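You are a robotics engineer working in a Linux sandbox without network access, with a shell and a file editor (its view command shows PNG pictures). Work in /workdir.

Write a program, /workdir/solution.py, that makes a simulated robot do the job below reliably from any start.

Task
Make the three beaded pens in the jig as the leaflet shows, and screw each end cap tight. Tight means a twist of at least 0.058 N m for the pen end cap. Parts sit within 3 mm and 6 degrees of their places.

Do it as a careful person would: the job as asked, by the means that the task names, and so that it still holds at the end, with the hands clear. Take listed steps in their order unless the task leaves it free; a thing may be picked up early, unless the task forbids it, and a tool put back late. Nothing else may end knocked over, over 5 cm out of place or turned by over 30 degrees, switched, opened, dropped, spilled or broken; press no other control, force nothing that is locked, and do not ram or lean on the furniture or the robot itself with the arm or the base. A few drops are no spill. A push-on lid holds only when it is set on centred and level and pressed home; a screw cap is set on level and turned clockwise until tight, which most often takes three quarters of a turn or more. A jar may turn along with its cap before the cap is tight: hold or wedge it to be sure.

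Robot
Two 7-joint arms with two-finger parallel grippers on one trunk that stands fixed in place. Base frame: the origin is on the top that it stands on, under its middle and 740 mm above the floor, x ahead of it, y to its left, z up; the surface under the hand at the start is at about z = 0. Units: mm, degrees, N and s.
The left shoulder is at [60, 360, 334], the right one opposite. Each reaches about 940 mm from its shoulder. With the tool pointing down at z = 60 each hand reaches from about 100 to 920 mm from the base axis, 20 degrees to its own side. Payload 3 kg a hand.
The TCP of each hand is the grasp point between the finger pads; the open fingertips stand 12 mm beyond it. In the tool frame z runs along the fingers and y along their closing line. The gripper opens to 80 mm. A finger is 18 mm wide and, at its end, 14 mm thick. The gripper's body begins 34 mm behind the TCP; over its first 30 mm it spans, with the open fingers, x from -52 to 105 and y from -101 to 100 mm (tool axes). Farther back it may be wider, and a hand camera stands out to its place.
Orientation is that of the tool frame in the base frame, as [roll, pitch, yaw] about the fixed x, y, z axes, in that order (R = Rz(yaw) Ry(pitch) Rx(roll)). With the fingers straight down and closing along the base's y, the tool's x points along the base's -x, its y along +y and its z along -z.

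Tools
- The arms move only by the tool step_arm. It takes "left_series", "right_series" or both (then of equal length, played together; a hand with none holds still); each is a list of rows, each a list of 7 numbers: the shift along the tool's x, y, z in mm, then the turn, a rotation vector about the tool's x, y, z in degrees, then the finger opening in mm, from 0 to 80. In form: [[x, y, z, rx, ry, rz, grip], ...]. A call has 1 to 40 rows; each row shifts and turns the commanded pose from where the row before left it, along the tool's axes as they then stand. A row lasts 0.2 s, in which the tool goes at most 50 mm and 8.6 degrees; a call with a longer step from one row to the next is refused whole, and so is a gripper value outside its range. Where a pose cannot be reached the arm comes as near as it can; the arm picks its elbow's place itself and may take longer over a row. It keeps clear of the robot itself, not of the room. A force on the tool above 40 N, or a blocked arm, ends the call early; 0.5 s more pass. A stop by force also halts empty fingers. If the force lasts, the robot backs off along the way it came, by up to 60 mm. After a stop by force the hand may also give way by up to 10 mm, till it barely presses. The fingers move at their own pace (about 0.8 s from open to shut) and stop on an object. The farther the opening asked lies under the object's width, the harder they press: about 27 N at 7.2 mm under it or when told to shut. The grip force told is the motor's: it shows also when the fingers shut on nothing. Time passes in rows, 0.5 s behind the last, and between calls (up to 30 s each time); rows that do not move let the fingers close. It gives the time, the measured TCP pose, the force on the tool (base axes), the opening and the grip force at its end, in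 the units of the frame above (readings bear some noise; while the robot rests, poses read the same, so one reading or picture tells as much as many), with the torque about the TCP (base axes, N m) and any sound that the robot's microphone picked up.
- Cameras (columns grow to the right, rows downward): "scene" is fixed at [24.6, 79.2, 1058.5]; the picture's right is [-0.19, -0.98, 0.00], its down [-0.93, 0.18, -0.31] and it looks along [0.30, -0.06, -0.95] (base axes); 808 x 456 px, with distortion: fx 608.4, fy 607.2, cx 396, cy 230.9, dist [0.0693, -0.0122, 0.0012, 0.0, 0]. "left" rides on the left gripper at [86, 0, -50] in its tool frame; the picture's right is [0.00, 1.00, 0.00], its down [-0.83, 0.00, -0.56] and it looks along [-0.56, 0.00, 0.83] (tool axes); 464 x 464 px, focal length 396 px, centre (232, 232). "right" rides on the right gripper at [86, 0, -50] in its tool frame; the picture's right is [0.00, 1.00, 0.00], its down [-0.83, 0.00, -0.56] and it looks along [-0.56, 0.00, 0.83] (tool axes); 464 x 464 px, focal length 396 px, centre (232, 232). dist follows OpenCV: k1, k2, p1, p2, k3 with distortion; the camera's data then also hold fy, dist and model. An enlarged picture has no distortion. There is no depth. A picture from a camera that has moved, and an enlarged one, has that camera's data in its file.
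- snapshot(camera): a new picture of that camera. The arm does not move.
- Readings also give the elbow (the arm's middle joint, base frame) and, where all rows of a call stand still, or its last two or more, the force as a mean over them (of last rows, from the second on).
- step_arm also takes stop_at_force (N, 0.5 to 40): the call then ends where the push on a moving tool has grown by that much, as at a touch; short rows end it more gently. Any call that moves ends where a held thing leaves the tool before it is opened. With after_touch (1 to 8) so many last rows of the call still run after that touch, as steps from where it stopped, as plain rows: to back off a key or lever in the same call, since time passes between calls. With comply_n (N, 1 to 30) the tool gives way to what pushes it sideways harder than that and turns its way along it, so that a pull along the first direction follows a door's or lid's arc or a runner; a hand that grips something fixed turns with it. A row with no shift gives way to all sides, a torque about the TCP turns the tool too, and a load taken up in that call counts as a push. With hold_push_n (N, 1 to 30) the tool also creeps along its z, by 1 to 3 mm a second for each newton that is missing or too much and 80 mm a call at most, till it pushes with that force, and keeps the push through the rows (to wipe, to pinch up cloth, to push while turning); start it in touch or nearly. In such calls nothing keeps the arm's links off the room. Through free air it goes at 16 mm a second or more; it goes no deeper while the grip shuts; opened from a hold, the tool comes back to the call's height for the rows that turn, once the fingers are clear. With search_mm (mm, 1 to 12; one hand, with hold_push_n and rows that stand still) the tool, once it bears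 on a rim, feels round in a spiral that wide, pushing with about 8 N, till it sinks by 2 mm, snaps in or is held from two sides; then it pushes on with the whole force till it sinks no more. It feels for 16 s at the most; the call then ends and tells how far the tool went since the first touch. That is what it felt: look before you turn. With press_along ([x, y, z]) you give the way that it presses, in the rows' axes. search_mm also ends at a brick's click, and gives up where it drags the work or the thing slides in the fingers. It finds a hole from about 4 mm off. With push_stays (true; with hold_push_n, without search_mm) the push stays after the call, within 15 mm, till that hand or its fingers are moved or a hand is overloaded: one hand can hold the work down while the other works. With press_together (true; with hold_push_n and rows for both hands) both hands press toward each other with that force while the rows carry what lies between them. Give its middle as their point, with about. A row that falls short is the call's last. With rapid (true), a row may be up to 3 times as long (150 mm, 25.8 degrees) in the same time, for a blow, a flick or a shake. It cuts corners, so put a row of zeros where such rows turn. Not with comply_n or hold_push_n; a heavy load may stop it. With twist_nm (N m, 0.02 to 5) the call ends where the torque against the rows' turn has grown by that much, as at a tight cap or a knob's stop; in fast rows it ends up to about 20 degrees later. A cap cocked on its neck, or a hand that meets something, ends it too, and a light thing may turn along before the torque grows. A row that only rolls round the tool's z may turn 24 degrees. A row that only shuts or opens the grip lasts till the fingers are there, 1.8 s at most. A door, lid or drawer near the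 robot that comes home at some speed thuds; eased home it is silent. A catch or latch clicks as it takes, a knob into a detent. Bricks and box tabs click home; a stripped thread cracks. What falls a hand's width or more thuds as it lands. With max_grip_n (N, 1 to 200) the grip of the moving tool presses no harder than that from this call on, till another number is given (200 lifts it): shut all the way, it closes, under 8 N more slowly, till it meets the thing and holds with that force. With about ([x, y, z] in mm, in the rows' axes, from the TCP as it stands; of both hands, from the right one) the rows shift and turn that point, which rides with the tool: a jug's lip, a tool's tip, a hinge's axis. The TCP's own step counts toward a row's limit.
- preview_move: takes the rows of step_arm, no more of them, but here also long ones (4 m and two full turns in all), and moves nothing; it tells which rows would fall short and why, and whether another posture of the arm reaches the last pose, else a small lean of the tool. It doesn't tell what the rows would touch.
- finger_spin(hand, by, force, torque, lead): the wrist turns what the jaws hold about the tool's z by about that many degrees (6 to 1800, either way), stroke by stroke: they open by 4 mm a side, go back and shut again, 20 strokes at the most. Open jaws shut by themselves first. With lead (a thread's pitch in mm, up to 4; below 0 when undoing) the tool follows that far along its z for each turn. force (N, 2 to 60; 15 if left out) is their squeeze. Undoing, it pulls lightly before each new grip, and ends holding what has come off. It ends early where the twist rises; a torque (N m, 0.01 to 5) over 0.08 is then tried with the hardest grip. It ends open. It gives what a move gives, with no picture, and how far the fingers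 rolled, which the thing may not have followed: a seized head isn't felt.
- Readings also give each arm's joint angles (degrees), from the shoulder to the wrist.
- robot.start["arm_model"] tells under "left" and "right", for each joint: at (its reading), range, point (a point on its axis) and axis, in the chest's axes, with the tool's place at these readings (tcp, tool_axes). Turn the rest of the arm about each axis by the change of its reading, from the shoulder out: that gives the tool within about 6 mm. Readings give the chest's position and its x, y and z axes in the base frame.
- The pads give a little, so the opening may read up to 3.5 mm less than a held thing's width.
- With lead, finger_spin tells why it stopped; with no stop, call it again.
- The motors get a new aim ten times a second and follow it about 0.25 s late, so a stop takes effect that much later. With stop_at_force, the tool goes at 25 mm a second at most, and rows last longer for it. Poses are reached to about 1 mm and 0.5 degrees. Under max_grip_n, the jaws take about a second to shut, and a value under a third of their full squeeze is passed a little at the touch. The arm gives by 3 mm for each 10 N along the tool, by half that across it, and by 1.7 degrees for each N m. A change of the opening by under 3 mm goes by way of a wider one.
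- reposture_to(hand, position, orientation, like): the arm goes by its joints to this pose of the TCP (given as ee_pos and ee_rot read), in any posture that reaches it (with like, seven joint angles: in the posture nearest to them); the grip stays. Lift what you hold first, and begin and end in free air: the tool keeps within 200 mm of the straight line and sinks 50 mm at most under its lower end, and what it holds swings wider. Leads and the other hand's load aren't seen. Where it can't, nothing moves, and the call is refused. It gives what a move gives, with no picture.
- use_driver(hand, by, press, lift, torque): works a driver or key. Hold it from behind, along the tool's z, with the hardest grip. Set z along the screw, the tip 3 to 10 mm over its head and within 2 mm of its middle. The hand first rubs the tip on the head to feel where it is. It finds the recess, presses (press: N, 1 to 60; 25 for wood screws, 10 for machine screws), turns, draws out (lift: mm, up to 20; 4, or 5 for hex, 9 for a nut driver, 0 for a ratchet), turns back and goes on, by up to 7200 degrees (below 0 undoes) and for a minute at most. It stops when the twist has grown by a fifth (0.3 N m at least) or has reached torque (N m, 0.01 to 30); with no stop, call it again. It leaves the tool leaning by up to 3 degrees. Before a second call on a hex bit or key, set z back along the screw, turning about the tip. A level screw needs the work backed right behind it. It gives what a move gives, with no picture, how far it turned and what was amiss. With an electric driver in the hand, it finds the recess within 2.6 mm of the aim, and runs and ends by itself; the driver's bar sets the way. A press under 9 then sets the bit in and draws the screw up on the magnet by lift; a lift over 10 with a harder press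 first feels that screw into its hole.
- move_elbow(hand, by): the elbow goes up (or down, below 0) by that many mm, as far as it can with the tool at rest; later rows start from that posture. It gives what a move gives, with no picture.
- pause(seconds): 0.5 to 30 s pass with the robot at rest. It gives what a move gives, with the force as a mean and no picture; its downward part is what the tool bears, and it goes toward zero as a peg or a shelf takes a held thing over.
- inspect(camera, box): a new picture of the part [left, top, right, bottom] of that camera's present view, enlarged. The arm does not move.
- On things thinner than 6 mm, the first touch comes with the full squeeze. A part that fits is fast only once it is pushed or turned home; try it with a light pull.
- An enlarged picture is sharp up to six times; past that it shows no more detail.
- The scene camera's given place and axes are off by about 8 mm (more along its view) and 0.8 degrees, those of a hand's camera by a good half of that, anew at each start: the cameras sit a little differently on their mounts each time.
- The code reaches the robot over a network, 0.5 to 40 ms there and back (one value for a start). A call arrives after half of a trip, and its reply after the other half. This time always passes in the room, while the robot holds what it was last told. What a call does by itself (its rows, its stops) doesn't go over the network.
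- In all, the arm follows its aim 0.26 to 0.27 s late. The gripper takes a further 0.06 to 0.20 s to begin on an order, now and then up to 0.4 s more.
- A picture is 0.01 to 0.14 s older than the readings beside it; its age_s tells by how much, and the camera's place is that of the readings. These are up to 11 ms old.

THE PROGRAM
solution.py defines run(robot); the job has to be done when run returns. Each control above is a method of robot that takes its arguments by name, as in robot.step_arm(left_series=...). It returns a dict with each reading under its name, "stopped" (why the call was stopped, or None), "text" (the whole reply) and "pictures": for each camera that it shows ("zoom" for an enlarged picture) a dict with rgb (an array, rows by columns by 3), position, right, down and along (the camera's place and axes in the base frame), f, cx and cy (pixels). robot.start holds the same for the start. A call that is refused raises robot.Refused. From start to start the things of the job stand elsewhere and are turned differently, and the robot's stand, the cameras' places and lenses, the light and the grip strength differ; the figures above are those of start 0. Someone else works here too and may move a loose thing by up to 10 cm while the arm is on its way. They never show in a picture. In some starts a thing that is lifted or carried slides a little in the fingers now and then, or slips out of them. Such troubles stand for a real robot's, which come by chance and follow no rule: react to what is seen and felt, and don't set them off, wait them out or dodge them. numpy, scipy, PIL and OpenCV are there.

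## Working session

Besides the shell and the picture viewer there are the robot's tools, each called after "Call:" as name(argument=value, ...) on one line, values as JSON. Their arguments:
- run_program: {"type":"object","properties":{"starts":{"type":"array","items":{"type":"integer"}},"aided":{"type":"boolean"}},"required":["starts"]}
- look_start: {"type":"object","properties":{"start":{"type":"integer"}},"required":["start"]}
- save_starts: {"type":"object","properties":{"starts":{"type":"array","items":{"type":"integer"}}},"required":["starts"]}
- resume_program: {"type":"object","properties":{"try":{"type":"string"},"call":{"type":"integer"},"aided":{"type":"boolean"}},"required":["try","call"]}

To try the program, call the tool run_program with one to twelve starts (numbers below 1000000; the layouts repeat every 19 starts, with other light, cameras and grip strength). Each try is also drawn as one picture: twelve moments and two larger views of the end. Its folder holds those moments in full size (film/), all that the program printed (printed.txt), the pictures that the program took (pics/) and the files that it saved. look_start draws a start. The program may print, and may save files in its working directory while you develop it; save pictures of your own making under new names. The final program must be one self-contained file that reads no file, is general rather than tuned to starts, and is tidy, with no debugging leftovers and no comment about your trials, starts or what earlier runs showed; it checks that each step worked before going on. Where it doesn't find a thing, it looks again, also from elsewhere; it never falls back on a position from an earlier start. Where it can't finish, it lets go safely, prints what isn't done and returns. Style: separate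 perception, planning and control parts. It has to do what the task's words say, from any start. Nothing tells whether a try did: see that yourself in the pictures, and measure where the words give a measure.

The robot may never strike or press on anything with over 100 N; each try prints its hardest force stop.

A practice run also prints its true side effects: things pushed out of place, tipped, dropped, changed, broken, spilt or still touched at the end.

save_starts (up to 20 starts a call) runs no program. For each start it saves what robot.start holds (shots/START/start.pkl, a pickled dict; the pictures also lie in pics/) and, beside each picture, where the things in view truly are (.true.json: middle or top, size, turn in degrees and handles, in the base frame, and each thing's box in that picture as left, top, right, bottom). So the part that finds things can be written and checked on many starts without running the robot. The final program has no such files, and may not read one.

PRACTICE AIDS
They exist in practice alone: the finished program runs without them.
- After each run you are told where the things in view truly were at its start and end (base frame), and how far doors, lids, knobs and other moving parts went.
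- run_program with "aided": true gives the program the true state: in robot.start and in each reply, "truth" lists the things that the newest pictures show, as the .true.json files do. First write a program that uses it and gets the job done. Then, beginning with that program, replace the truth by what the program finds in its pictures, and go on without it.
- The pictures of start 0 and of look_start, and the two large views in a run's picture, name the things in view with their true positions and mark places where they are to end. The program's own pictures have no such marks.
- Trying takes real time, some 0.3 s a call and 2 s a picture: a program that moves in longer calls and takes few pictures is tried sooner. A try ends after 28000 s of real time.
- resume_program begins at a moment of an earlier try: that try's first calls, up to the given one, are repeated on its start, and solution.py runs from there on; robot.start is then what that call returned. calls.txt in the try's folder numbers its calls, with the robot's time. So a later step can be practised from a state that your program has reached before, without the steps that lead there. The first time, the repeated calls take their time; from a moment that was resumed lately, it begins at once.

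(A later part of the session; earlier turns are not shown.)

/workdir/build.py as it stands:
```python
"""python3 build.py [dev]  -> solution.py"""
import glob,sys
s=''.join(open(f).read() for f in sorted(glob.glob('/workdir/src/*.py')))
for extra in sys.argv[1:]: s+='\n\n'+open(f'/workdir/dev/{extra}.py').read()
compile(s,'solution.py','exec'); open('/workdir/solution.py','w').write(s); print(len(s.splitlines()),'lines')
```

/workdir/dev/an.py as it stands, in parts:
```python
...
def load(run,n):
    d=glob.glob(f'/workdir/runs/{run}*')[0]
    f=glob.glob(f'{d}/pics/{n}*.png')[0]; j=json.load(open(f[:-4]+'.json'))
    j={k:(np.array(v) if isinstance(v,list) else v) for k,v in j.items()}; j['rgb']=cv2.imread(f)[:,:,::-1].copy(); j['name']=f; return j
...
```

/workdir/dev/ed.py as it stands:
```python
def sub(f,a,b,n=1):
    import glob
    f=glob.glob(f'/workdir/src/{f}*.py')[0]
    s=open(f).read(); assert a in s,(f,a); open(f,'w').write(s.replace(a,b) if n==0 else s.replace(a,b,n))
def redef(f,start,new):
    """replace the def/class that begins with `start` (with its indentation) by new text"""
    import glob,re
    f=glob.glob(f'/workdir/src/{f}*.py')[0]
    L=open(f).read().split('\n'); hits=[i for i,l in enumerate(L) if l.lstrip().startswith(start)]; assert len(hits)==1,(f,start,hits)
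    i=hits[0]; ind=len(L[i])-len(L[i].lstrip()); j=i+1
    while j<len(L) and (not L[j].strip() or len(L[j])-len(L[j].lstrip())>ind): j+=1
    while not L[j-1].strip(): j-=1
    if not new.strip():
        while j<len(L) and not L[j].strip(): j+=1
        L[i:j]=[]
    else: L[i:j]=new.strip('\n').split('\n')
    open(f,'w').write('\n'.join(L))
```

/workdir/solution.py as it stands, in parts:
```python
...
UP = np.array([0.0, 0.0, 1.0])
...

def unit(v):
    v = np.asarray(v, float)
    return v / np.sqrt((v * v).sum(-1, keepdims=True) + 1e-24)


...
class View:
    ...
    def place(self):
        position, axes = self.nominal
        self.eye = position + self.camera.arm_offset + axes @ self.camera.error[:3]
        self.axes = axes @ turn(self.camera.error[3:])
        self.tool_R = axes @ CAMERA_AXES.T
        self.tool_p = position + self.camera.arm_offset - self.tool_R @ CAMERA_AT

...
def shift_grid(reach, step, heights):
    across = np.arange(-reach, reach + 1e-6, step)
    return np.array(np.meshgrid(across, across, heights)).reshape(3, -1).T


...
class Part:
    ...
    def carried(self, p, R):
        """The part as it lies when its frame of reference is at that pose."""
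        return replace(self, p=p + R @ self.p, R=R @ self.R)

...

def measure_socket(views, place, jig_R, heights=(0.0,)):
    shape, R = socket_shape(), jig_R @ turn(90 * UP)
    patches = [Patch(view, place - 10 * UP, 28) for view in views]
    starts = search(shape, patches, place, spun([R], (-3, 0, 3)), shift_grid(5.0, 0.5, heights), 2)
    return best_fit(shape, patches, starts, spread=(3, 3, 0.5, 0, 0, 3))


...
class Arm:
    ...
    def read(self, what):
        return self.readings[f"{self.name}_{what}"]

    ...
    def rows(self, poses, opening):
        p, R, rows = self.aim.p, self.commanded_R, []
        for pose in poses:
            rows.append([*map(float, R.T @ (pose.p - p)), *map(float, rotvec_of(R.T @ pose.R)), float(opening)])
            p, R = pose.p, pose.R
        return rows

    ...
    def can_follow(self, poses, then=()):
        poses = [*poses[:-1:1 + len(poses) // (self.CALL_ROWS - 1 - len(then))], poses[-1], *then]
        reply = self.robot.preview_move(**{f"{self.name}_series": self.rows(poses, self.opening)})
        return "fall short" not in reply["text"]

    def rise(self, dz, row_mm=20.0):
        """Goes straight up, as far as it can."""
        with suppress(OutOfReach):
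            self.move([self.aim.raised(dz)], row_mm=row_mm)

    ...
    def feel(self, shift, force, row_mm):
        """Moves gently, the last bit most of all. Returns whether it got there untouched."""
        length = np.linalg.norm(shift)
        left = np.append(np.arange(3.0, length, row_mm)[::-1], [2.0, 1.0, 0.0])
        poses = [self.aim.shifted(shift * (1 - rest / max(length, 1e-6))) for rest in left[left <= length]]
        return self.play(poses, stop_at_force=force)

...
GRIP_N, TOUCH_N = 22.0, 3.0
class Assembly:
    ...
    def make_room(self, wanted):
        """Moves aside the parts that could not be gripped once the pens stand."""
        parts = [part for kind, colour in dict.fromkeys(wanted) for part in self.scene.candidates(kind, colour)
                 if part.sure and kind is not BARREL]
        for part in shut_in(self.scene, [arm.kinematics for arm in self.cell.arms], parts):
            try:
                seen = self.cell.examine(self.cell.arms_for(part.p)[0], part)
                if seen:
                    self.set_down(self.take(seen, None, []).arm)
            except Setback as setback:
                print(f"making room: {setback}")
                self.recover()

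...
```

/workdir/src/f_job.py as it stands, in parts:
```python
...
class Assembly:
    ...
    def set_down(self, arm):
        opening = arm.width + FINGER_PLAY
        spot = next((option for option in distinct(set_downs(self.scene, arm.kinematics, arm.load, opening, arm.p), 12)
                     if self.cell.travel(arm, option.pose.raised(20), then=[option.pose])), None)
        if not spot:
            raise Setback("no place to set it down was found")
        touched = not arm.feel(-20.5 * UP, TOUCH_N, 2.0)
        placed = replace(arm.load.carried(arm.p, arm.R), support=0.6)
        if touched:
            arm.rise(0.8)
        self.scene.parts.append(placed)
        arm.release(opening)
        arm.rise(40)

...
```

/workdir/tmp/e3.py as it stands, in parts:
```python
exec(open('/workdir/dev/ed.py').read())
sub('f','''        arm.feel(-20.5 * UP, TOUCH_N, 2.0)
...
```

```bash
cd /workdir; cat > tmp/e4.py <<'E'
exec(open('/workdir/dev/ed.py').read())
sub('f','''        touched = not arm.feel(-20.5 * UP, TOUCH_N, 2.0)
        placed = replace(arm.load.carried(arm.p, arm.R), support=0.6)
        if touched:
            arm.rise(0.8)
        self.scene.parts.append(placed)
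''','''        if not arm.feel(-20.5 * UP, TOUCH_N, 2.0):
            arm.rise(0.8)
        self.scene.parts.append(replace(arm.load.carried(arm.p, arm.R), support=0.6))
''')
sub('d','''        reply = self.robot.preview_move(**{f"{self.name}_series": self.rows(poses, self.opening)})
        return "fall short" not in reply["text"]
''','''        try:
            return "fall short" not in self.robot.preview_move(**{f"{self.name}_series": self.rows(poses, self.opening)})["text"]
        except self.robot.Refused:
            return False
''')
sub('a','''def unit(v):''','''MISHAPS = (Setback, ValueError, IndexError, cv2.error)      # a step also fails where its pictures cannot be worked out


def unit(v):''')
sub('f','except Setback as setback:','except MISHAPS as setback:',0)
sub('b5','def measure_socket(views, place, jig_R, heights=(0.0,)):\n','def measure_socket(views, place, jig_R):\n    """Where the views show the mouth of the socket that should be at a place."""\n')
sub('b5','shift_grid(5.0, 0.5, heights), 2)','shift_grid(5.0, 0.5, [0.0]), 2)')
E
grep -n "measure_socket(" src/*.py; python3 tmp/e4.py; python3 build.py; awk 'length>132' solution.py; python3 -m pyflakes solution.py 2>&1 | head; python3 - <<'E'
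import ast,re
s=open('/workdir/solution.py').read(); t=ast.parse(s)
names=[n.name for n in ast.walk(t) if isinstance(n,(ast.FunctionDef,ast.ClassDef))]+[x.id for n in t.body if isinstance(n,ast.Assign) for tt in n.targets for x in ast.walk(tt) if isinstance(x,ast.Name)]
print('unused:',[n for n in set(names) if len(re.findall(r'\b'+n+r'\b',s))<2])
for f in ast.walk(t):
    if isinstance(f,ast.FunctionDef):
        used={x.id for x in ast.walk(f) if isinstance(x,ast.Name)}
        u=[a.arg for a in f.args.args if a.arg not in used]
        if u: print(f.name,u)
import importlib.util,sys
sp=importlib.util.spec_from_file_location('s','/workdir/solution.py'); m=importlib.util.module_from_spec(sp); sys.modules['s']=m; sp.loader.exec_module(m); print('imports ok', m.MISHAPS)
E
diff -r src_034 src | grep -c '^[<>]'; grep -n "MISHAPS" solution.py; rm -rf src_037; cp -r src src_037; md5sum solution.py
```

```text
src/b5_survey.py:263:def measure_socket(views, place, jig_R, heights=(0.0,)):
src/e_cell.py:116:                fits = [measure_socket([view], place, scene.jig.R) for view, place in views]
src/e_cell.py:298:            fit = views and measure_socket(views, socket, self.scene.jig.R)
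2586 lines
python3.13: No module named pyflakes
unused: []
pen_columns ['self']
enter ['self']
imports ok (<class 's.Setback'>, <class 'ValueError'>, <class 'IndexError'>, <class 'cv2.error'>)
57
30:MISHAPS = (Setback, ValueError, IndexError, cv2.error)      # a step also fails where its pictures cannot be worked out
2236:            except MISHAPS as setback:
2255:            except MISHAPS as setback:
2538:    except MISHAPS as setback:
2557:        except MISHAPS as setback:
2580:    except MISHAPS as setback:
5e6e390cb880670624123abadc52cd22  solution.py
```

Call:
run_program(starts=[151,152,153,154,155,163,164,165,166,167,168,169], aided=false)

```text
start 151: the program ran to its end; ended at 1948 s after 1416 calls; force stops 0; side effects: none; picture: runs/037_start151/film.png
truly, at the start (base frame, mm): pen beading jig middle [335.0, 60.0, 24.0], turned -90.0 degrees; pink pen barrel middle [380.0, -175.0, 77.0], turned -90.0 degrees; round green bead middle [260.0, 394.0, 20.0], turned -95.0 degrees; daisy bead middle [425.0, 113.0, 11.0], turned -102.0 degrees; round pink bead middle [258.0, 31.0, 7.0], turned 171.0 degrees; teal pen barrel middle [380.0, -235.0, 77.0], turned -90.0 degrees; round orange bead middle [406.0, 449.0, 8.0], turned -137.0 degrees; wooden barrel bead middle [330.0, 239.0, 19.0], turned -105.0 degrees; round blue bead middle [411.0, 298.0, 15.0], turned -129.0 degrees; black pen barrel middle [380.0, -115.0, 77.0], turned -90.0 degrees; round red bead middle [452.0, 393.0, 7.0], turned 54.0 degrees; gold lantern bead middle [187.0, 44.0, 11.0], turned -54.0 degrees; round purple bead middle [359.0, 276.0, 15.0], turned -11.0 degrees; pen end cap middle [314.0, -79.0, 16.0], turned 95.0 degrees; pen end cap middle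 [150.0, -124.0, 8.0], turned 125.0 degrees; pen end cap middle [173.0, -224.0, 8.0], turned -129.0 degrees
truly, at the end (base frame, mm): pen beading jig middle [335.0, 60.0, 24.0], turned -90.0 degrees; pink pen barrel middle [343.0, 120.0, 81.0], turned -149.0 degrees; round green bead middle [344.0, 119.0, 99.0], turned -136.0 degrees; daisy bead middle [344.0, 120.0, 118.0], turned 88.0 degrees; round pink bead middle [344.0, 120.0, 136.0], turned 108.0 degrees; teal pen barrel middle [343.0, 60.0, 81.0], turned 29.0 degrees; round orange bead middle [343.0, 59.0, 99.0], turned -173.0 degrees; wooden barrel bead middle [342.0, 60.0, 118.0], turned -45.0 degrees; round blue bead middle [342.0, 60.0, 136.0], turned 170.0 degrees; black pen barrel middle [343.0, 0.0, 81.0], turned -152.0 degrees; round red bead middle [342.0, 0.0, 99.0], turned 18.0 degrees; gold lantern bead middle [342.0, 0.0, 118.0], turned -86.0 degrees; round purple bead middle [342.0, 0.0, 136.0], turned -68.0 degrees; pen end cap middle [343.0, 120.0, 151.0], turned 48.0 degrees; pen end cap middle [343.0, 0.0, 151.0], turned 170.0 degrees; pen end cap middle [343.0, 60.0, 151.0], turned -89.0 degrees
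The three pens are made and their caps are tight.

start 152: the program ran to its end; ended at 1780 s after 1274 calls; force stops 0; side effects: none; picture: runs/037_start152/film.png
truly, at the start (base frame, mm): pen beading jig middle [335.0, 10.0, 24.0], turned -90.0 degrees; pink pen barrel middle [380.0, -225.0, 77.0], turned -90.0 degrees; round green bead middle [211.0, 199.0, 7.0], turned 166.0 degrees; daisy bead middle [447.0, 333.0, 11.0], turned -155.0 degrees; round pink bead middle [189.0, 296.0, 7.0], turned -101.0 degrees; teal pen barrel middle [380.0, -285.0, 77.0], turned -90.0 degrees; round orange bead middle [220.0, 130.0, 7.0], turned 119.0 degrees; wooden barrel bead middle [195.0, -9.0, 11.0], turned 16.0 degrees; round blue bead middle [344.0, 284.0, 15.0], turned -63.0 degrees; black pen barrel middle [380.0, -165.0, 77.0], turned -90.0 degrees; round red bead middle [390.0, 422.0, 7.0], turned 56.0 degrees; gold lantern bead middle [213.0, 395.0, 11.0], turned -13.0 degrees; round purple bead middle [416.0, 111.0, 7.0], turned -123.0 degrees; pen end cap middle [260.0, 2.0, 8.0], turned -157.0 degrees; pen end cap middle [205.0, -112.0, 8.0], turned 154.0 degrees; pen end cap middle [460.0, -444.0, 8.0], turned 122.0 degrees
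truly, at the end (base frame, mm): pen beading jig middle [335.0, 10.0, 24.0], turned -90.0 degrees; pink pen barrel middle [343.0, 70.0, 81.0], turned -27.0 degrees; round green bead middle [343.0, 69.0, 99.0], turned 112.0 degrees; daisy bead middle [343.0, 69.0, 118.0], turned 89.0 degrees; round pink bead middle [343.0, 69.0, 136.0], turned -161.0 degrees; teal pen barrel middle [343.0, 10.0, 81.0], turned 30.0 degrees; round orange bead middle [342.0, 10.0, 99.0], turned 176.0 degrees; wooden barrel bead middle [342.0, 10.0, 118.0], turned 79.0 degrees; round blue bead middle [342.0, 11.0, 136.0], turned -126.0 degrees; black pen barrel middle [343.0, -49.0, 81.0], turned -30.0 degrees; round red bead middle [343.0, -49.0, 99.0], turned -5.0 degrees; gold lantern bead middle [344.0, -49.0, 118.0], turned -91.0 degrees; round purple bead middle [344.0, -49.0, 136.0], turned 175.0 degrees; pen end cap middle [344.0, -49.0, 151.0], turned -135.0 degrees; pen end cap middle [343.0, 70.0, 151.0], turned -166.0 degrees; pen end cap middle [343.0, 11.0, 151.0], turned 165.0 degrees
gold lantern bead: it is no longer where it was seen
The three pens are made and their caps are tight.

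start 153: the program ran to its end; ended at 1714 s after 1227 calls; force stops 0; side effects: none; picture: runs/037_start153/film.png
truly, at the start (base frame, mm): pen beading jig middle [322.0, 52.0, 24.0], turned -94.0 degrees; pink pen barrel middle [380.0, -175.0, 77.0], turned -90.0 degrees; round green bead middle [233.0, 278.0, 15.0], turned -24.0 degrees; daisy bead middle [342.0, 268.0, 19.0], turned 6.0 degrees; round pink bead middle [419.0, 71.0, 7.0], turned 136.0 degrees; teal pen barrel middle [380.0, -235.0, 77.0], turned -90.0 degrees; round orange bead middle [219.0, 175.0, 7.0], turned -146.0 degrees; wooden barrel bead middle [414.0, 4.0, 11.0], turned 91.0 degrees; round blue bead middle [258.0, 431.0, 15.0], turned -22.0 degrees; black pen barrel middle [380.0, -115.0, 77.0], turned -90.0 degrees; round red bead middle [354.0, 454.0, 15.0], turned -2.0 degrees; gold lantern bead middle [391.0, 382.0, 19.0], turned -154.0 degrees; round purple bead middle [307.0, 176.0, 7.0], turned -88.0 degrees; pen end cap middle [242.0, -81.0, 16.0], turned -104.0 degrees; pen end cap middle [371.0, -272.0, 16.0], turned 158.0 degrees; pen end cap middle [302.0, -326.0, 8.0], turned -132.0 degrees
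truly, at the end (base frame, mm): pen beading jig middle [322.0, 52.0, 24.0], turned -94.0 degrees; pink pen barrel middle [335.0, 111.0, 81.0], turned 26.0 degrees; round green bead middle [335.0, 111.0, 99.0], turned -85.0 degrees; daisy bead middle [335.0, 111.0, 118.0], turned -92.0 degrees; round pink bead middle [335.0, 111.0, 136.0], turned -164.0 degrees; teal pen barrel middle [331.0, 52.0, 81.0], turned -34.0 degrees; round orange bead middle [331.0, 52.0, 99.0], turned 156.0 degrees; wooden barrel bead middle [331.0, 53.0, 118.0], turned 156.0 degrees; round blue bead middle [331.0, 54.0, 136.0], turned -88.0 degrees; black pen barrel middle [326.0, -8.0, 81.0], turned 26.0 degrees; round red bead middle [327.0, -7.0, 99.0], turned -55.0 degrees; gold lantern bead middle [327.0, -9.0, 118.0], turned 131.0 degrees; round purple bead middle [327.0, -9.0, 136.0], turned -25.0 degrees; pen end cap middle [335.0, 111.0, 151.0], turned -62.0 degrees; pen end cap middle [331.0, 53.0, 151.0], turned -161.0 degrees; pen end cap middle [327.0, -8.0, 151.0], turned -95.0 degrees
The three pens are made and their caps are tight.

start 154: the program ran to its end; ended at 1749 s after 1226 calls; force stops 0; side effects: none; picture: runs/037_start154/film.png
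truly, at the start (base frame, mm): pen beading jig middle [239.0, -44.0, 24.0], turned 103.0 degrees; pink pen barrel middle [380.0, -275.0, 77.0], turned -90.0 degrees; round green bead middle [292.0, 343.0, 7.0], turned 24.0 degrees; daisy bead middle [198.0, 188.0, 11.0], turned -161.0 degrees; round pink bead middle [339.0, -41.0, 7.0], turned -174.0 degrees; teal pen barrel middle [380.0, -335.0, 77.0], turned -90.0 degrees; round orange bead middle [196.0, 289.0, 7.0], turned -39.0 degrees; wooden barrel bead middle [209.0, 134.0, 11.0], turned 65.0 degrees; round blue bead middle [424.0, -6.0, 7.0], turned -27.0 degrees; black pen barrel middle [380.0, -215.0, 77.0], turned -90.0 degrees; round red bead middle [239.0, 377.0, 7.0], turned -77.0 degrees; gold lantern bead middle [180.0, 242.0, 11.0], turned -114.0 degrees; round purple bead middle [373.0, 251.0, 15.0], turned 62.0 degrees; pen end cap middle [396.0, -81.0, 8.0], turned -123.0 degrees; pen end cap middle [304.0, -253.0, 16.0], turned 103.0 degrees; pen end cap middle [534.0, -363.0, 8.0], turned 38.0 degrees
truly, at the end (base frame, mm): pen beading jig middle [239.0, -44.0, 24.0], turned 103.0 degrees; pink pen barrel middle [245.0, -104.0, 81.0], turned -17.0 degrees; round green bead middle [244.0, -104.0, 99.0], turned 69.0 degrees; daisy bead middle [244.0, -104.0, 118.0], turned 103.0 degrees; round pink bead middle [244.0, -103.0, 136.0], turned -115.0 degrees; teal pen barrel middle [231.0, -45.0, 81.0], turned 43.0 degrees; wooden barrel bead middle [230.0, -45.0, 118.0], turned 9.0 degrees; round blue bead middle [230.0, -45.0, 136.0], turned 36.0 degrees; black pen barrel middle [218.0, 13.0, 81.0], turned 43.0 degrees; round red bead middle [217.0, 13.0, 99.0], turned -137.0 degrees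; gold lantern bead middle [217.0, 14.0, 118.0], turned -168.0 degrees; round purple bead middle [217.0, 13.0, 136.0], turned 6.0 degrees; pen end cap middle [231.0, -45.0, 151.0], turned -77.0 degrees; pen end cap middle [217.0, 13.0, 151.0], turned 139.0 degrees; pen end cap middle [245.0, -104.0, 151.0], turned 81.0 degrees
The three pens are made and their caps are tight.

start 155: the program ran to its end; ended at 1871 s after 1264 calls; force stops 0; side effects: none; picture: runs/037_start155/film.png
truly, at the start (base frame, mm): pen beading jig middle [327.0, -45.0, 24.0], turned -86.0 degrees; pink pen barrel middle [330.0, -275.0, 77.0], turned -90.0 degrees; round green bead middle [425.0, 302.0, 7.0], turned -62.0 degrees; daisy bead middle [334.0, 246.0, 19.0], turned -99.0 degrees; round pink bead middle [408.0, 247.0, 7.0], turned -139.0 degrees; teal pen barrel middle [330.0, -335.0, 77.0], turned -90.0 degrees; round orange bead middle [255.0, 20.0, 7.0], turned 11.0 degrees; wooden barrel bead middle [212.0, -122.0, 11.0], turned -165.0 degrees; round blue bead middle [301.0, 174.0, 15.0], turned 177.0 degrees; black pen barrel middle [330.0, -215.0, 77.0], turned -90.0 degrees; round red bead middle [376.0, 152.0, 15.0], turned 110.0 degrees; gold lantern bead middle [145.0, 142.0, 11.0], turned 116.0 degrees; round purple bead middle [133.0, -5.0, 7.0], turned -152.0 degrees; pen end cap middle [229.0, -156.0, 8.0], turned -103.0 degrees; pen end cap middle [103.0, -226.0, 8.0], turned 12.0 degrees; pen end cap middle [271.0, -428.0, 8.0], turned -98.0 degrees
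truly, at the end (base frame, mm): pen beading jig middle [327.0, -45.0, 24.0], turned -86.0 degrees; pink pen barrel middle [332.0, 16.0, 81.0], turned -25.0 degrees; round green bead middle [333.0, 17.0, 99.0], turned -125.0 degrees; daisy bead middle [333.0, 16.0, 118.0], turned -87.0 degrees; round pink bead middle [333.0, 17.0, 136.0], turned 158.0 degrees; teal pen barrel middle [336.0, -45.0, 81.0], turned -146.0 degrees; round orange bead middle [336.0, -45.0, 99.0], turned 67.0 degrees; wooden barrel bead middle [336.0, -45.0, 118.0], turned -109.0 degrees; round blue bead middle [336.0, -45.0, 136.0], turned 116.0 degrees; black pen barrel middle [340.0, -104.0, 81.0], turned -146.0 degrees; round red bead middle [340.0, -105.0, 99.0], turned 177.0 degrees; gold lantern bead middle [225.0, 105.0, 18.0], turned 94.0 degrees; round purple bead middle [133.0, -5.0, 7.0], turned -152.0 degrees; pen end cap middle [333.0, 17.0, 151.0], turned -65.0 degrees; pen end cap middle [103.0, -226.0, 8.0], turned 12.0 degrees; pen end cap middle [336.0, -45.0, 151.0], turned -165.0 degrees
brown wooden bead: it is no longer where it was seen
gold lantern bead: it slipped out of the fingers
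gold lantern bead: no way to grip it was found
gold lantern bead: no way to grip it was found
gold lantern bead: no way to grip it was found
gold lantern bead: no way to grip it was found
gold lantern bead: no way to grip it was found
gold lantern bead: no way to grip it was found
gold lantern bead: no way to grip it was found
gold lantern bead: no way to grip it was found
gold lantern bead: no way to grip it was found
gold lantern bead: no way to grip it was found
gold lantern bead: no way to grip it was found
Not done: the gold lantern bead is not on the black pen; the purple round bead is not on the black pen; the chrome end cap is not on the black pen

start 163: the program ran to its end; ended at 1684 s after 1232 calls; force stops 0; side effects: none; picture: runs/037_start163/film.png
truly, at the start (base frame, mm): pen beading jig middle [335.0, -40.0, 24.0], turned -90.0 degrees; pink pen barrel middle [380.0, -275.0, 77.0], turned -90.0 degrees; round green bead middle [237.0, 82.0, 7.0], turned 14.0 degrees; daisy bead middle [219.0, 300.0, 11.0], turned -165.0 degrees; round pink bead middle [279.0, 368.0, 7.0], turned -37.0 degrees; teal pen barrel middle [380.0, -335.0, 77.0], turned -90.0 degrees; round orange bead middle [193.0, 240.0, 7.0], turned 79.0 degrees; wooden barrel bead middle [421.0, 146.0, 19.0], turned 61.0 degrees; round blue bead middle [218.0, 151.0, 7.0], turned -159.0 degrees; black pen barrel middle [380.0, -215.0, 77.0], turned -90.0 degrees; round red bead middle [203.0, 24.0, 7.0], turned 159.0 degrees; gold lantern bead middle [181.0, 202.0, 11.0], turned 115.0 degrees; round purple bead middle [361.0, 103.0, 15.0], turned -143.0 degrees; pen end cap middle [243.0, -35.0, 8.0], turned 100.0 degrees; pen end cap middle [311.0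, -302.0, 16.0], turned -155.0 degrees; pen end cap middle [507.0, -470.0, 8.0], turned 146.0 degrees
truly, at the end (base frame, mm): pen beading jig middle [335.0, -40.0, 24.0], turned -90.0 degrees; pink pen barrel middle [343.0, 20.0, 81.0], turned -150.0 degrees; round green bead middle [344.0, 20.0, 99.0], turned 75.0 degrees; daisy bead middle [344.0, 21.0, 118.0], turned -91.0 degrees; round pink bead middle [344.0, 21.0, 136.0], turned 23.0 degrees; teal pen barrel middle [343.0, -40.0, 81.0], turned 30.0 degrees; round orange bead middle [342.0, -39.0, 99.0], turned 32.0 degrees; wooden barrel bead middle [343.0, -39.0, 118.0], turned 114.0 degrees; round blue bead middle [342.0, -39.0, 136.0], turned 141.0 degrees; black pen barrel middle [343.0, -100.0, 81.0], turned -29.0 degrees; round red bead middle [342.0, -99.0, 99.0], turned 70.0 degrees; gold lantern bead middle [344.0, -100.0, 118.0], turned 43.0 degrees; round purple bead middle [343.0, -99.0, 136.0], turned 155.0 degrees; pen end cap middle [343.0, -39.0, 151.0], turned 142.0 degrees; pen end cap middle [343.0, -100.0, 151.0], turned -112.0 degrees; pen end cap middle [343.0, 20.0, 151.0], turned -173.0 degrees
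pink barrel: it slid in the fingers
The three pens are made and their caps are tight.

start 164: the program ran to its end; ended at 1741 s after 1243 calls; force stops 0; side effects: none; picture: runs/037_start164/film.png
truly, at the start (base frame, mm): pen beading jig middle [241.0, 42.0, 24.0], turned 1.0 degrees; pink pen barrel middle [380.0, -225.0, 77.0], turned -90.0 degrees; round green bead middle [332.0, 134.0, 7.0], turned -21.0 degrees; daisy bead middle [451.0, 319.0, 11.0], turned 35.0 degrees; round pink bead middle [249.0, 204.0, 15.0], turned -49.0 degrees; teal pen barrel middle [380.0, -285.0, 77.0], turned -90.0 degrees; round orange bead middle [367.0, 245.0, 15.0], turned 163.0 degrees; wooden barrel bead middle [261.0, 287.0, 19.0], turned -97.0 degrees; round blue bead middle [306.0, 376.0, 15.0], turned -22.0 degrees; black pen barrel middle [380.0, -165.0, 77.0], turned -90.0 degrees; round red bead middle [383.0, 67.0, 7.0], turned -76.0 degrees; gold lantern bead middle [390.0, 109.0, 11.0], turned -87.0 degrees; round purple bead middle [261.0, 402.0, 7.0], turned -161.0 degrees; pen end cap middle [364.0, -42.0, 8.0], turned 85.0 degrees; pen end cap middle [247.0, -217.0, 16.0], turned 104.0 degrees; beaded pen leaflet middle [564.0, 13.0, 133.0], turned -93.0 degrees
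truly, at the end (base frame, mm): pen beading jig middle [241.0, 42.0, 24.0], turned 1.0 degrees; pink pen barrel middle [181.0, 49.0, 81.0], turned 1.0 degrees; round green bead middle [181.0, 48.0, 99.0], turned -96.0 degrees; daisy bead middle [180.0, 48.0, 118.0], turned 179.0 degrees; round pink bead middle [180.0, 48.0, 136.0], turned -30.0 degrees; teal pen barrel middle [240.0, 50.0, 81.0], turned 1.0 degrees; round orange bead middle [240.0, 50.0, 99.0], turned 104.0 degrees; wooden barrel bead middle [240.0, 50.0, 118.0], turned -163.0 degrees; round blue bead middle [239.0, 51.0, 136.0], turned 25.0 degrees; black pen barrel middle [301.0, 52.0, 81.0], turned 1.0 degrees; round red bead middle [301.0, 52.0, 99.0], turned -14.0 degrees; gold lantern bead middle [300.0, 53.0, 118.0], turned -44.0 degrees; round purple bead middle [301.0, 53.0, 136.0], turned -103.0 degrees; pen end cap middle [181.0, 49.0, 151.0], turned 109.0 degrees; pen end cap middle [240.0, 50.0, 151.0], turned 148.0 degrees; pen end cap middle [301.0, 53.0, 151.0], turned 18.0 degrees
The three pens are made and their caps are tight.

start 165: the program ran to its end; ended at 2003 s after 1485 calls; force stops 0; side effects: none; picture: runs/037_start165/film.png
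truly, at the start (base frame, mm): pen beading jig middle [335.0, -90.0, 24.0], turned -90.0 degrees; pink pen barrel middle [380.0, -325.0, 77.0], turned -90.0 degrees; round green bead middle [315.0, 326.0, 7.0], turned -66.0 degrees; daisy bead middle [253.0, -17.0, 11.0], turned 14.0 degrees; round pink bead middle [453.0, 233.0, 8.0], turned 136.0 degrees; teal pen barrel middle [380.0, -385.0, 77.0], turned -90.0 degrees; round orange bead middle [201.0, 307.0, 7.0], turned 85.0 degrees; wooden barrel bead middle [376.0, 196.0, 19.0], turned -141.0 degrees; round blue bead middle [401.0, 100.0, 15.0], turned 107.0 degrees; black pen barrel middle [380.0, -265.0, 77.0], turned -90.0 degrees; round red bead middle [205.0, 87.0, 7.0], turned 98.0 degrees; gold lantern bead middle [382.0, 305.0, 11.0], turned 9.0 degrees; round purple bead middle [330.0, 195.0, 21.0], turned -110.0 degrees; pen end cap middle [176.0, -164.0, 8.0], turned -38.0 degrees; pen end cap middle [126.0, -254.0, 8.0], turned -171.0 degrees; pen end cap middle [323.0, -397.0, 16.0], turned 39.0 degrees
truly, at the end (base frame, mm): pen beading jig middle [335.0, -90.0, 24.0], turned -90.0 degrees; pink pen barrel middle [343.0, -29.0, 81.0], turned 30.0 degrees; round green bead middle [343.0, -29.0, 99.0], turned -126.0 degrees; daisy bead middle [342.0, -29.0, 118.0], turned 90.0 degrees; round pink bead middle [343.0, -29.0, 136.0], turned 53.0 degrees; teal pen barrel middle [343.0, -90.0, 81.0], turned 30.0 degrees; round orange bead middle [343.0, -91.0, 99.0], turned 8.0 degrees; wooden barrel bead middle [343.0, -90.0, 118.0], turned -69.0 degrees; round blue bead middle [343.0, -90.0, 136.0], turned -175.0 degrees; black pen barrel middle [344.0, -150.0, 81.0], turned -150.0 degrees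; round red bead middle [345.0, -149.0, 99.0], turned 37.0 degrees; gold lantern bead middle [345.0, -150.0, 118.0], turned -46.0 degrees; round purple bead middle [346.0, -150.0, 136.0], turned -122.0 degrees; pen end cap middle [343.0, -29.0, 151.0], turned 2.0 degrees; pen end cap middle [345.0, -150.0, 151.0], turned -102.0 degrees; pen end cap middle [343.0, -90.0, 151.0], turned 82.0 degrees
brown wooden bead: it is no longer where it was seen
purple round bead: it sticks to its board
chrome end cap: no way to grip it was found
The three pens are made and their caps are tight.

start 166: the program ran to its end; ended at 2125 s after 1536 calls; force stops 0; side effects: none; picture: runs/037_start166/film.png
truly, at the start (base frame, mm): pen beading jig middle [307.0, -77.0, 24.0], turned -174.0 degrees; pink pen barrel middle [380.0, -275.0, 77.0], turned -90.0 degrees; round green bead middle [491.0, 202.0, 7.0], turned 54.0 degrees; daisy bead middle [296.0, 354.0, 11.0], turned -63.0 degrees; round pink bead middle [210.0, 35.0, 7.0], turned 169.0 degrees; teal pen barrel middle [380.0, -335.0, 77.0], turned -90.0 degrees; round orange bead middle [311.0, 263.0, 15.0], turned 77.0 degrees; wooden barrel bead middle [251.0, 30.0, 11.0], turned 131.0 degrees; round blue bead middle [207.0, 344.0, 7.0], turned 115.0 degrees; black pen barrel middle [380.0, -215.0, 77.0], turned -90.0 degrees; round red bead middle [337.0, 30.0, 8.0], turned -33.0 degrees; gold lantern bead middle [382.0, 356.0, 11.0], turned -27.0 degrees; round purple bead middle [220.0, 234.0, 7.0], turned -136.0 degrees; pen end cap middle [193.0, -162.0, 8.0], turned 77.0 degrees; pen end cap middle [318.0, -316.0, 16.0], turned -64.0 degrees; pen end cap middle [308.0, -412.0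, 8.0], turned -172.0 degrees
truly, at the end (base frame, mm): pen beading jig middle [307.0, -77.0, 24.0], turned -175.0 degrees; pink pen barrel middle [368.0, -79.0, 81.0], turned 5.0 degrees; round green bead middle [368.0, -78.0, 99.0], turned -8.0 degrees; daisy bead middle [368.0, -78.0, 118.0], turned 6.0 degrees; round pink bead middle [368.0, -77.0, 136.0], turned -142.0 degrees; teal pen barrel middle [308.0, -85.0, 81.0], turned 5.0 degrees; round orange bead middle [309.0, -85.0, 99.0], turned 14.0 degrees; wooden barrel bead middle [308.0, -85.0, 118.0], turned 66.0 degrees; black pen barrel middle [248.0, -91.0, 81.0], turned 5.0 degrees; round red bead middle [249.0, -91.0, 99.0], turned 52.0 degrees; gold lantern bead middle [248.0, -91.0, 118.0], turned -85.0 degrees; round purple bead middle [249.0, -91.0, 136.0], turned 163.0 degrees; pen end cap middle [368.0, -78.0, 151.0], turned 26.0 degrees; pen end cap middle [308.0, -85.0, 151.0], turned -22.0 degrees; pen end cap middle [248.0, -91.0, 151.0], turned -100.0 degrees
green round bead: it is no longer where it was seen
pink round bead: it slipped out of the fingers
The three pens are made and their caps are tight.

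start 167: the program ran to its end; ended at 1903 s after 1355 calls; force stops 0; side effects: none; picture: runs/037_start167/film.png
truly, at the start (base frame, mm): pen beading jig middle [335.0, 60.0, 24.0], turned -90.0 degrees; pink pen barrel middle [380.0, -175.0, 77.0], turned -90.0 degrees; round green bead middle [282.0, 320.0, 15.0], turned -104.0 degrees; daisy bead middle [346.0, 225.0, 19.0], turned -99.0 degrees; round pink bead middle [334.0, 182.0, 7.0], turned -13.0 degrees; teal pen barrel middle [380.0, -235.0, 77.0], turned -90.0 degrees; round orange bead middle [244.0, 343.0, 15.0], turned -45.0 degrees; wooden barrel bead middle [446.0, 427.0, 11.0], turned -46.0 degrees; round blue bead middle [207.0, 469.0, 7.0], turned 84.0 degrees; black pen barrel middle [380.0, -115.0, 77.0], turned -90.0 degrees; round red bead middle [377.0, 471.0, 7.0], turned -141.0 degrees; gold lantern bead middle [415.0, 105.0, 11.0], turned -115.0 degrees; round purple bead middle [252.0, 90.0, 7.0], turned -19.0 degrees; pen end cap middle [176.0, -50.0, 8.0], turned 18.0 degrees; beaded pen leaflet middle [574.0, 32.0, 133.0], turned -98.0 degrees; round yellow bead middle [395.0, 399.0, 20.0], turned -90.0 degrees
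truly, at the end (base frame, mm): pen beading jig middle [335.0, 60.0, 24.0], turned -90.0 degrees; pink pen barrel middle [343.0, 119.0, 81.0], turned -149.0 degrees; round green bead middle [343.0, 119.0, 99.0], turned -163.0 degrees; daisy bead middle [342.0, 119.0, 118.0], turned -88.0 degrees; round pink bead middle [342.0, 119.0, 136.0], turned 54.0 degrees; teal pen barrel middle [343.0, 60.0, 81.0], turned 30.0 degrees; round orange bead middle [343.0, 61.0, 99.0], turned -106.0 degrees; wooden barrel bead middle [344.0, 61.0, 118.0], turned -114.0 degrees; round blue bead middle [344.0, 61.0, 136.0], turned 8.0 degrees; black pen barrel middle [342.0, 0.0, 81.0], turned -150.0 degrees; round red bead middle [342.0, 0.0, 99.0], turned 154.0 degrees; gold lantern bead middle [342.0, 0.0, 118.0], turned -46.0 degrees; round purple bead middle [342.0, -1.0, 136.0], turned 38.0 degrees; pen end cap middle [343.0, 119.0, 151.0], turned -46.0 degrees; pen end cap middle [343.0, 61.0, 151.0], turned -61.0 degrees; pen end cap middle [342.0, 0.0, 151.0], turned 82.0 degrees
The three pens are made and their caps are tight.

start 168: the program ran to its end; ended at 1950 s after 1401 calls; force stops 0; side effects: none; picture: runs/037_start168/film.png
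truly, at the start (base frame, mm): pen beading jig middle [335.0, -140.0, 24.0], turned -90.0 degrees; pink pen barrel middle [380.0, -375.0, 77.0], turned -90.0 degrees; round green bead middle [184.0, -110.0, 7.0], turned 154.0 degrees; daisy bead middle [206.0, 210.0, 11.0], turned -73.0 degrees; round pink bead middle [383.0, 19.0, 15.0], turned -172.0 degrees; teal pen barrel middle [380.0, -435.0, 77.0], turned -90.0 degrees; round orange bead middle [199.0, 50.0, 7.0], turned -75.0 degrees; wooden barrel bead middle [220.0, 6.0, 11.0], turned 31.0 degrees; round blue bead middle [241.0, 174.0, 15.0], turned -170.0 degrees; black pen barrel middle [380.0, -315.0, 77.0], turned -90.0 degrees; round red bead middle [224.0, -170.0, 7.0], turned -115.0 degrees; gold lantern bead middle [458.0, 175.0, 11.0], turned 70.0 degrees; round purple bead middle [362.0, 196.0, 15.0], turned 36.0 degrees; pen end cap middle [201.0, -298.0, 6.0], turned -89.0 degrees; pen end cap middle [247.0, -417.0, 16.0], turned -41.0 degrees; pen end cap middle [278.0, -467.0, 16.0], turned -54.0 degrees
truly, at the end (base frame, mm): pen beading jig middle [335.0, -140.0, 24.0], turned -90.0 degrees; pink pen barrel middle [343.0, -80.0, 81.0], turned 30.0 degrees; round green bead middle [344.0, -80.0, 99.0], turned -143.0 degrees; daisy bead middle [344.0, -80.0, 118.0], turned -88.0 degrees; round pink bead middle [344.0, -80.0, 136.0], turned -111.0 degrees; teal pen barrel middle [343.0, -140.0, 81.0], turned -30.0 degrees; round orange bead middle [343.0, -141.0, 99.0], turned -150.0 degrees; wooden barrel bead middle [343.0, -139.0, 118.0], turned -40.0 degrees; round blue bead middle [344.0, -139.0, 136.0], turned 125.0 degrees; black pen barrel middle [343.0, -200.0, 81.0],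 turned 31.0 degrees; round red bead middle [343.0, -199.0, 99.0], turned -55.0 degrees; gold lantern bead middle [343.0, -199.0, 118.0], turned -1.0 degrees; round purple bead middle [343.0, -199.0, 136.0], turned -25.0 degrees; pen end cap middle [343.0, -199.0, 151.0], turned 49.0 degrees; pen end cap middle [344.0, -80.0, 151.0], turned 2.0 degrees; pen end cap middle [343.0, -140.0, 151.0], turned -30.0 degrees
The three pens are made and their caps are tight.

start 169: the program ran to its end; ended at 2076 s after 1457 calls; force stops 0; side effects: none; picture: runs/037_start169/film.png
truly, at the start (base frame, mm): pen beading jig middle [335.0, -90.0, 24.0], turned -90.0 degrees; pink pen barrel middle [380.0, -325.0, 77.0], turned -90.0 degrees; round green bead middle [192.0, -35.0, 7.0], turned -33.0 degrees; daisy bead middle [260.0, 303.0, 11.0], turned 172.0 degrees; round pink bead middle [413.0, 5.0, 8.0], turned -131.0 degrees; teal pen barrel middle [380.0, -385.0, 77.0], turned -90.0 degrees; round orange bead middle [462.0, 200.0, 8.0], turned -45.0 degrees; wooden barrel bead middle [368.0, 320.0, 11.0], turned 95.0 degrees; round blue bead middle [252.0, -68.0, 7.0], turned 151.0 degrees; black pen barrel middle [380.0, -265.0, 77.0], turned -90.0 degrees; round red bead middle [231.0, -11.0, 7.0], turned 133.0 degrees; gold lantern bead middle [300.0, 220.0, 19.0], turned 61.0 degrees; round purple bead middle [225.0, 143.0, 7.0], turned 114.0 degrees; pen end cap middle [330.0, -244.0, 16.0], turned -15.0 degrees; pen end cap middle [192.0, -374.0, 8.0], turned 93.0 degrees; pen end cap middle [293.0, -545.0, 8.0], turned -110.0 degrees
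truly, at the end (base frame, mm): pen beading jig middle [335.0, -90.0, 24.0], turned -90.0 degrees; pink pen barrel middle [343.0, -30.0, 81.0], turned 30.0 degrees; round green bead middle [344.0, -30.0, 99.0], turned -92.0 degrees; daisy bead middle [344.0, -30.0, 118.0], turned 92.0 degrees; round pink bead middle [344.0, -29.0, 136.0], turned -110.0 degrees; teal pen barrel middle [343.0, -89.0, 81.0], turned 30.0 degrees; round orange bead middle [344.0, -89.0, 99.0], turned 173.0 degrees; wooden barrel bead middle [344.0, -89.0, 118.0], turned 38.0 degrees; round blue bead middle [344.0, -88.0, 136.0], turned 91.0 degrees; black pen barrel middle [343.0, -150.0, 81.0], turned -150.0 degrees; round red bead middle [342.0, -150.0, 99.0], turned -168.0 degrees; gold lantern bead middle [342.0, -150.0, 118.0], turned -1.0 degrees; round purple bead middle [342.0, -150.0, 136.0], turned 52.0 degrees; pen end cap middle [343.0, -30.0, 151.0], turned 25.0 degrees; pen end cap middle [342.0, -150.0, 151.0], turned 165.0 degrees; pen end cap middle [343.0, -89.0, 151.0], turned -76.0 degrees
brown wooden bead: it is no longer where it was seen
The three pens are made and their caps are tight.
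```

```bash
cd /workdir && md5sum solution.py && ls && ls runs | tail -30 && ls runs/037_start155 runs/037_start155/pics | head -150
```

```text
5e6e390cb880670624123abadc52cd22  solution.py
build.py
dev
lg.sh
mont.py
pics
runs
shots
solution.py
src
src_016
src_019
src_026
src_028
src_029
src_031
src_032
src_033
src_034
src_037
start0
tmp
035_start136
035_start137
035_start138
035_start139
035_start140
035_start141
035_start142
035_start143
036_start125
036_start128
036_start138
036_start144
036_start145
036_start146
036_start147
036_start148
036_start149
036_start150
037_start151
037_start152
037_start153
037_start154
037_start155
037_start163
037_start164
037_start165
037_start166
037_start167
037_start168
037_start169
runs/037_start155:
calls.txt
film
film.png
pics
printed.txt
solution.py

runs/037_start155/pics:
000_left.json
000_left.png
000_right.json
000_right.png
000_scene.json
000_scene.png
011_left.json
011_left.png
012_zoom.json
012_zoom.png
013_zoom.json
013_zoom.png
014_zoom.json
014_zoom.png
015_zoom.json
015_zoom.png
018_left.json
018_left.png
019_zoom.json
019_zoom.png
020_zoom.json
020_zoom.png
021_zoom.json
021_zoom.png
022_zoom.json
022_zoom.png
026_left.json
026_left.png
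027_zoom.json
027_zoom.png
028_zoom.json
028_zoom.png
029_zoom.json
029_zoom.png
030_zoom.json
030_zoom.png
033_left.json
033_left.png
034_zoom.json
034_zoom.png
035_zoom.json
035_zoom.png
036_zoom.json
036_zoom.png
037_zoom.json
037_zoom.png
041_left.json
041_left.png
044_left.json
044_left.png
045_zoom.json
045_zoom.png
046_zoom.json
046_zoom.png
047_zoom.json
047_zoom.png
048_zoom.json
048_zoom.png
052_left.json
052_left.png
055_left.json
055_left.png
061_right.json
061_right.png
062_zoom.json
062_zoom.png
063_zoom.json
063_zoom.png
064_zoom.json
064_zoom.png
065_zoom.json
065_zoom.png
069_right.json
069_right.png
070_zoom.json
070_zoom.png
071_zoom.json
071_zoom.png
072_zoom.json
072_zoom.png
073_zoom.json
073_zoom.png
076_right.json
076_right.png
077_zoom.json
077_zoom.png
078_zoom.json
078_zoom.png
079_zoom.json
079_zoom.png
080_zoom.json
080_zoom.png
084_right.json
084_right.png
085_zoom.json
085_zoom.png
086_zoom.json
086_zoom.png
087_zoom.json
087_zoom.png
088_zoom.json
088_zoom.png
091_right.json
091_right.png
095_right.json
095_right.png
096_zoom.json
096_zoom.png
097_zoom.json
097_zoom.png
098_zoom.json
098_zoom.png
099_zoom.json
099_zoom.png
1005_zoom.json
1005_zoom.png
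1008_zoom.json
1008_zoom.png
1011_zoom.json
1011_zoom.png
1012_zoom.json
1012_zoom.png
1016_zoom.json
1016_zoom.png
1029_zoom.json
1029_zoom.png
102_right.json
102_right.png
1034_zoom.json
1034_zoom.png
1037_zoom.json
1037_zoom.png
1065_zoom.json
1065_zoom.png
1068_zoom.json
1068_zoom.png
106_right.json
106_right.png
1071_zoom.json
1071_zoom.png
1074_zoom.json
```

```bash
cd /workdir && cat tmp/penviews.py; cat runs/037_start155/printed.txt; wc -l src/*
```

```text
"""python3 tmp/penviews.py out.png run:x:y ... : the last close views of the pen at x,y"""
import json,glob,sys,numpy as np
from PIL import Image,ImageDraw
tiles=[]
for arg in sys.argv[2:]:
    d,x,y=arg.split(':'); x,y=float(x),float(y)
    fs=sorted(glob.glob(f'/workdir/runs/{d}/pics/*_zoom.json'),key=lambda s:int(s.split('/')[-1].split('_')[0]))
    got=[]
    for f in fs[::-1]:
        j=json.load(open(f)); im=Image.open(f[:-4]+'png'); w,h=im.size
        def px(z):
            v=np.array([x,y,z])-j['position']; a=v@j['along']
            return np.array([j['cx']+j['f']*(v@j['right'])/a, j['cy']+j['f']*(v@j['down'])/a]),a
        (a,da),(b,db)=px(99),px(145)
        if da>0 and all(0<p[1]<h and abs(p[0]-w/2)<w/8 for p in (a,b)) and np.linalg.norm(a-b)>h/5:
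            got.append(im.convert('RGB').rotate(180).resize((250,250)))
            ImageDraw.Draw(got[-1]).text((3,3),arg+' #'+f.split('/')[-1].split('_')[0],fill='yellow')
            if len(got)==2: break
    tiles+=got
out=Image.new('RGB',(1500,250*((len(tiles)+5)//6)))
for i,t in enumerate(tiles): out.paste(t,(250*(i%6),250*(i//6)))
out.save(sys.argv[1])
brown wooden bead: it is no longer where it was seen
gold lantern bead: it slipped out of the fingers
gold lantern bead: no way to grip it was found
gold lantern bead: no way to grip it was found
gold lantern bead: no way to grip it was found
gold lantern bead: no way to grip it was found
gold lantern bead: no way to grip it was found
gold lantern bead: no way to grip it was found
gold lantern bead: no way to grip it was found
gold lantern bead: no way to grip it was found
gold lantern bead: no way to grip it was found
gold lantern bead: no way to grip it was found
gold lantern bead: no way to grip it was found
Not done: the gold lantern bead is not on the black pen; the purple round bead is not on the black pen; the chrome end cap is not on the black pen
   115 src/a_head.py
   142 src/b1_camera.py
   223 src/b2_fit.py
   185 src/b3_shapes.py
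   281 src/b4_scene.py
   315 src/b5_survey.py
   418 src/c_plan.py
   224 src/d_arm.py
   302 src/e_cell.py
   381 src/f_job.py
  2586 total
```

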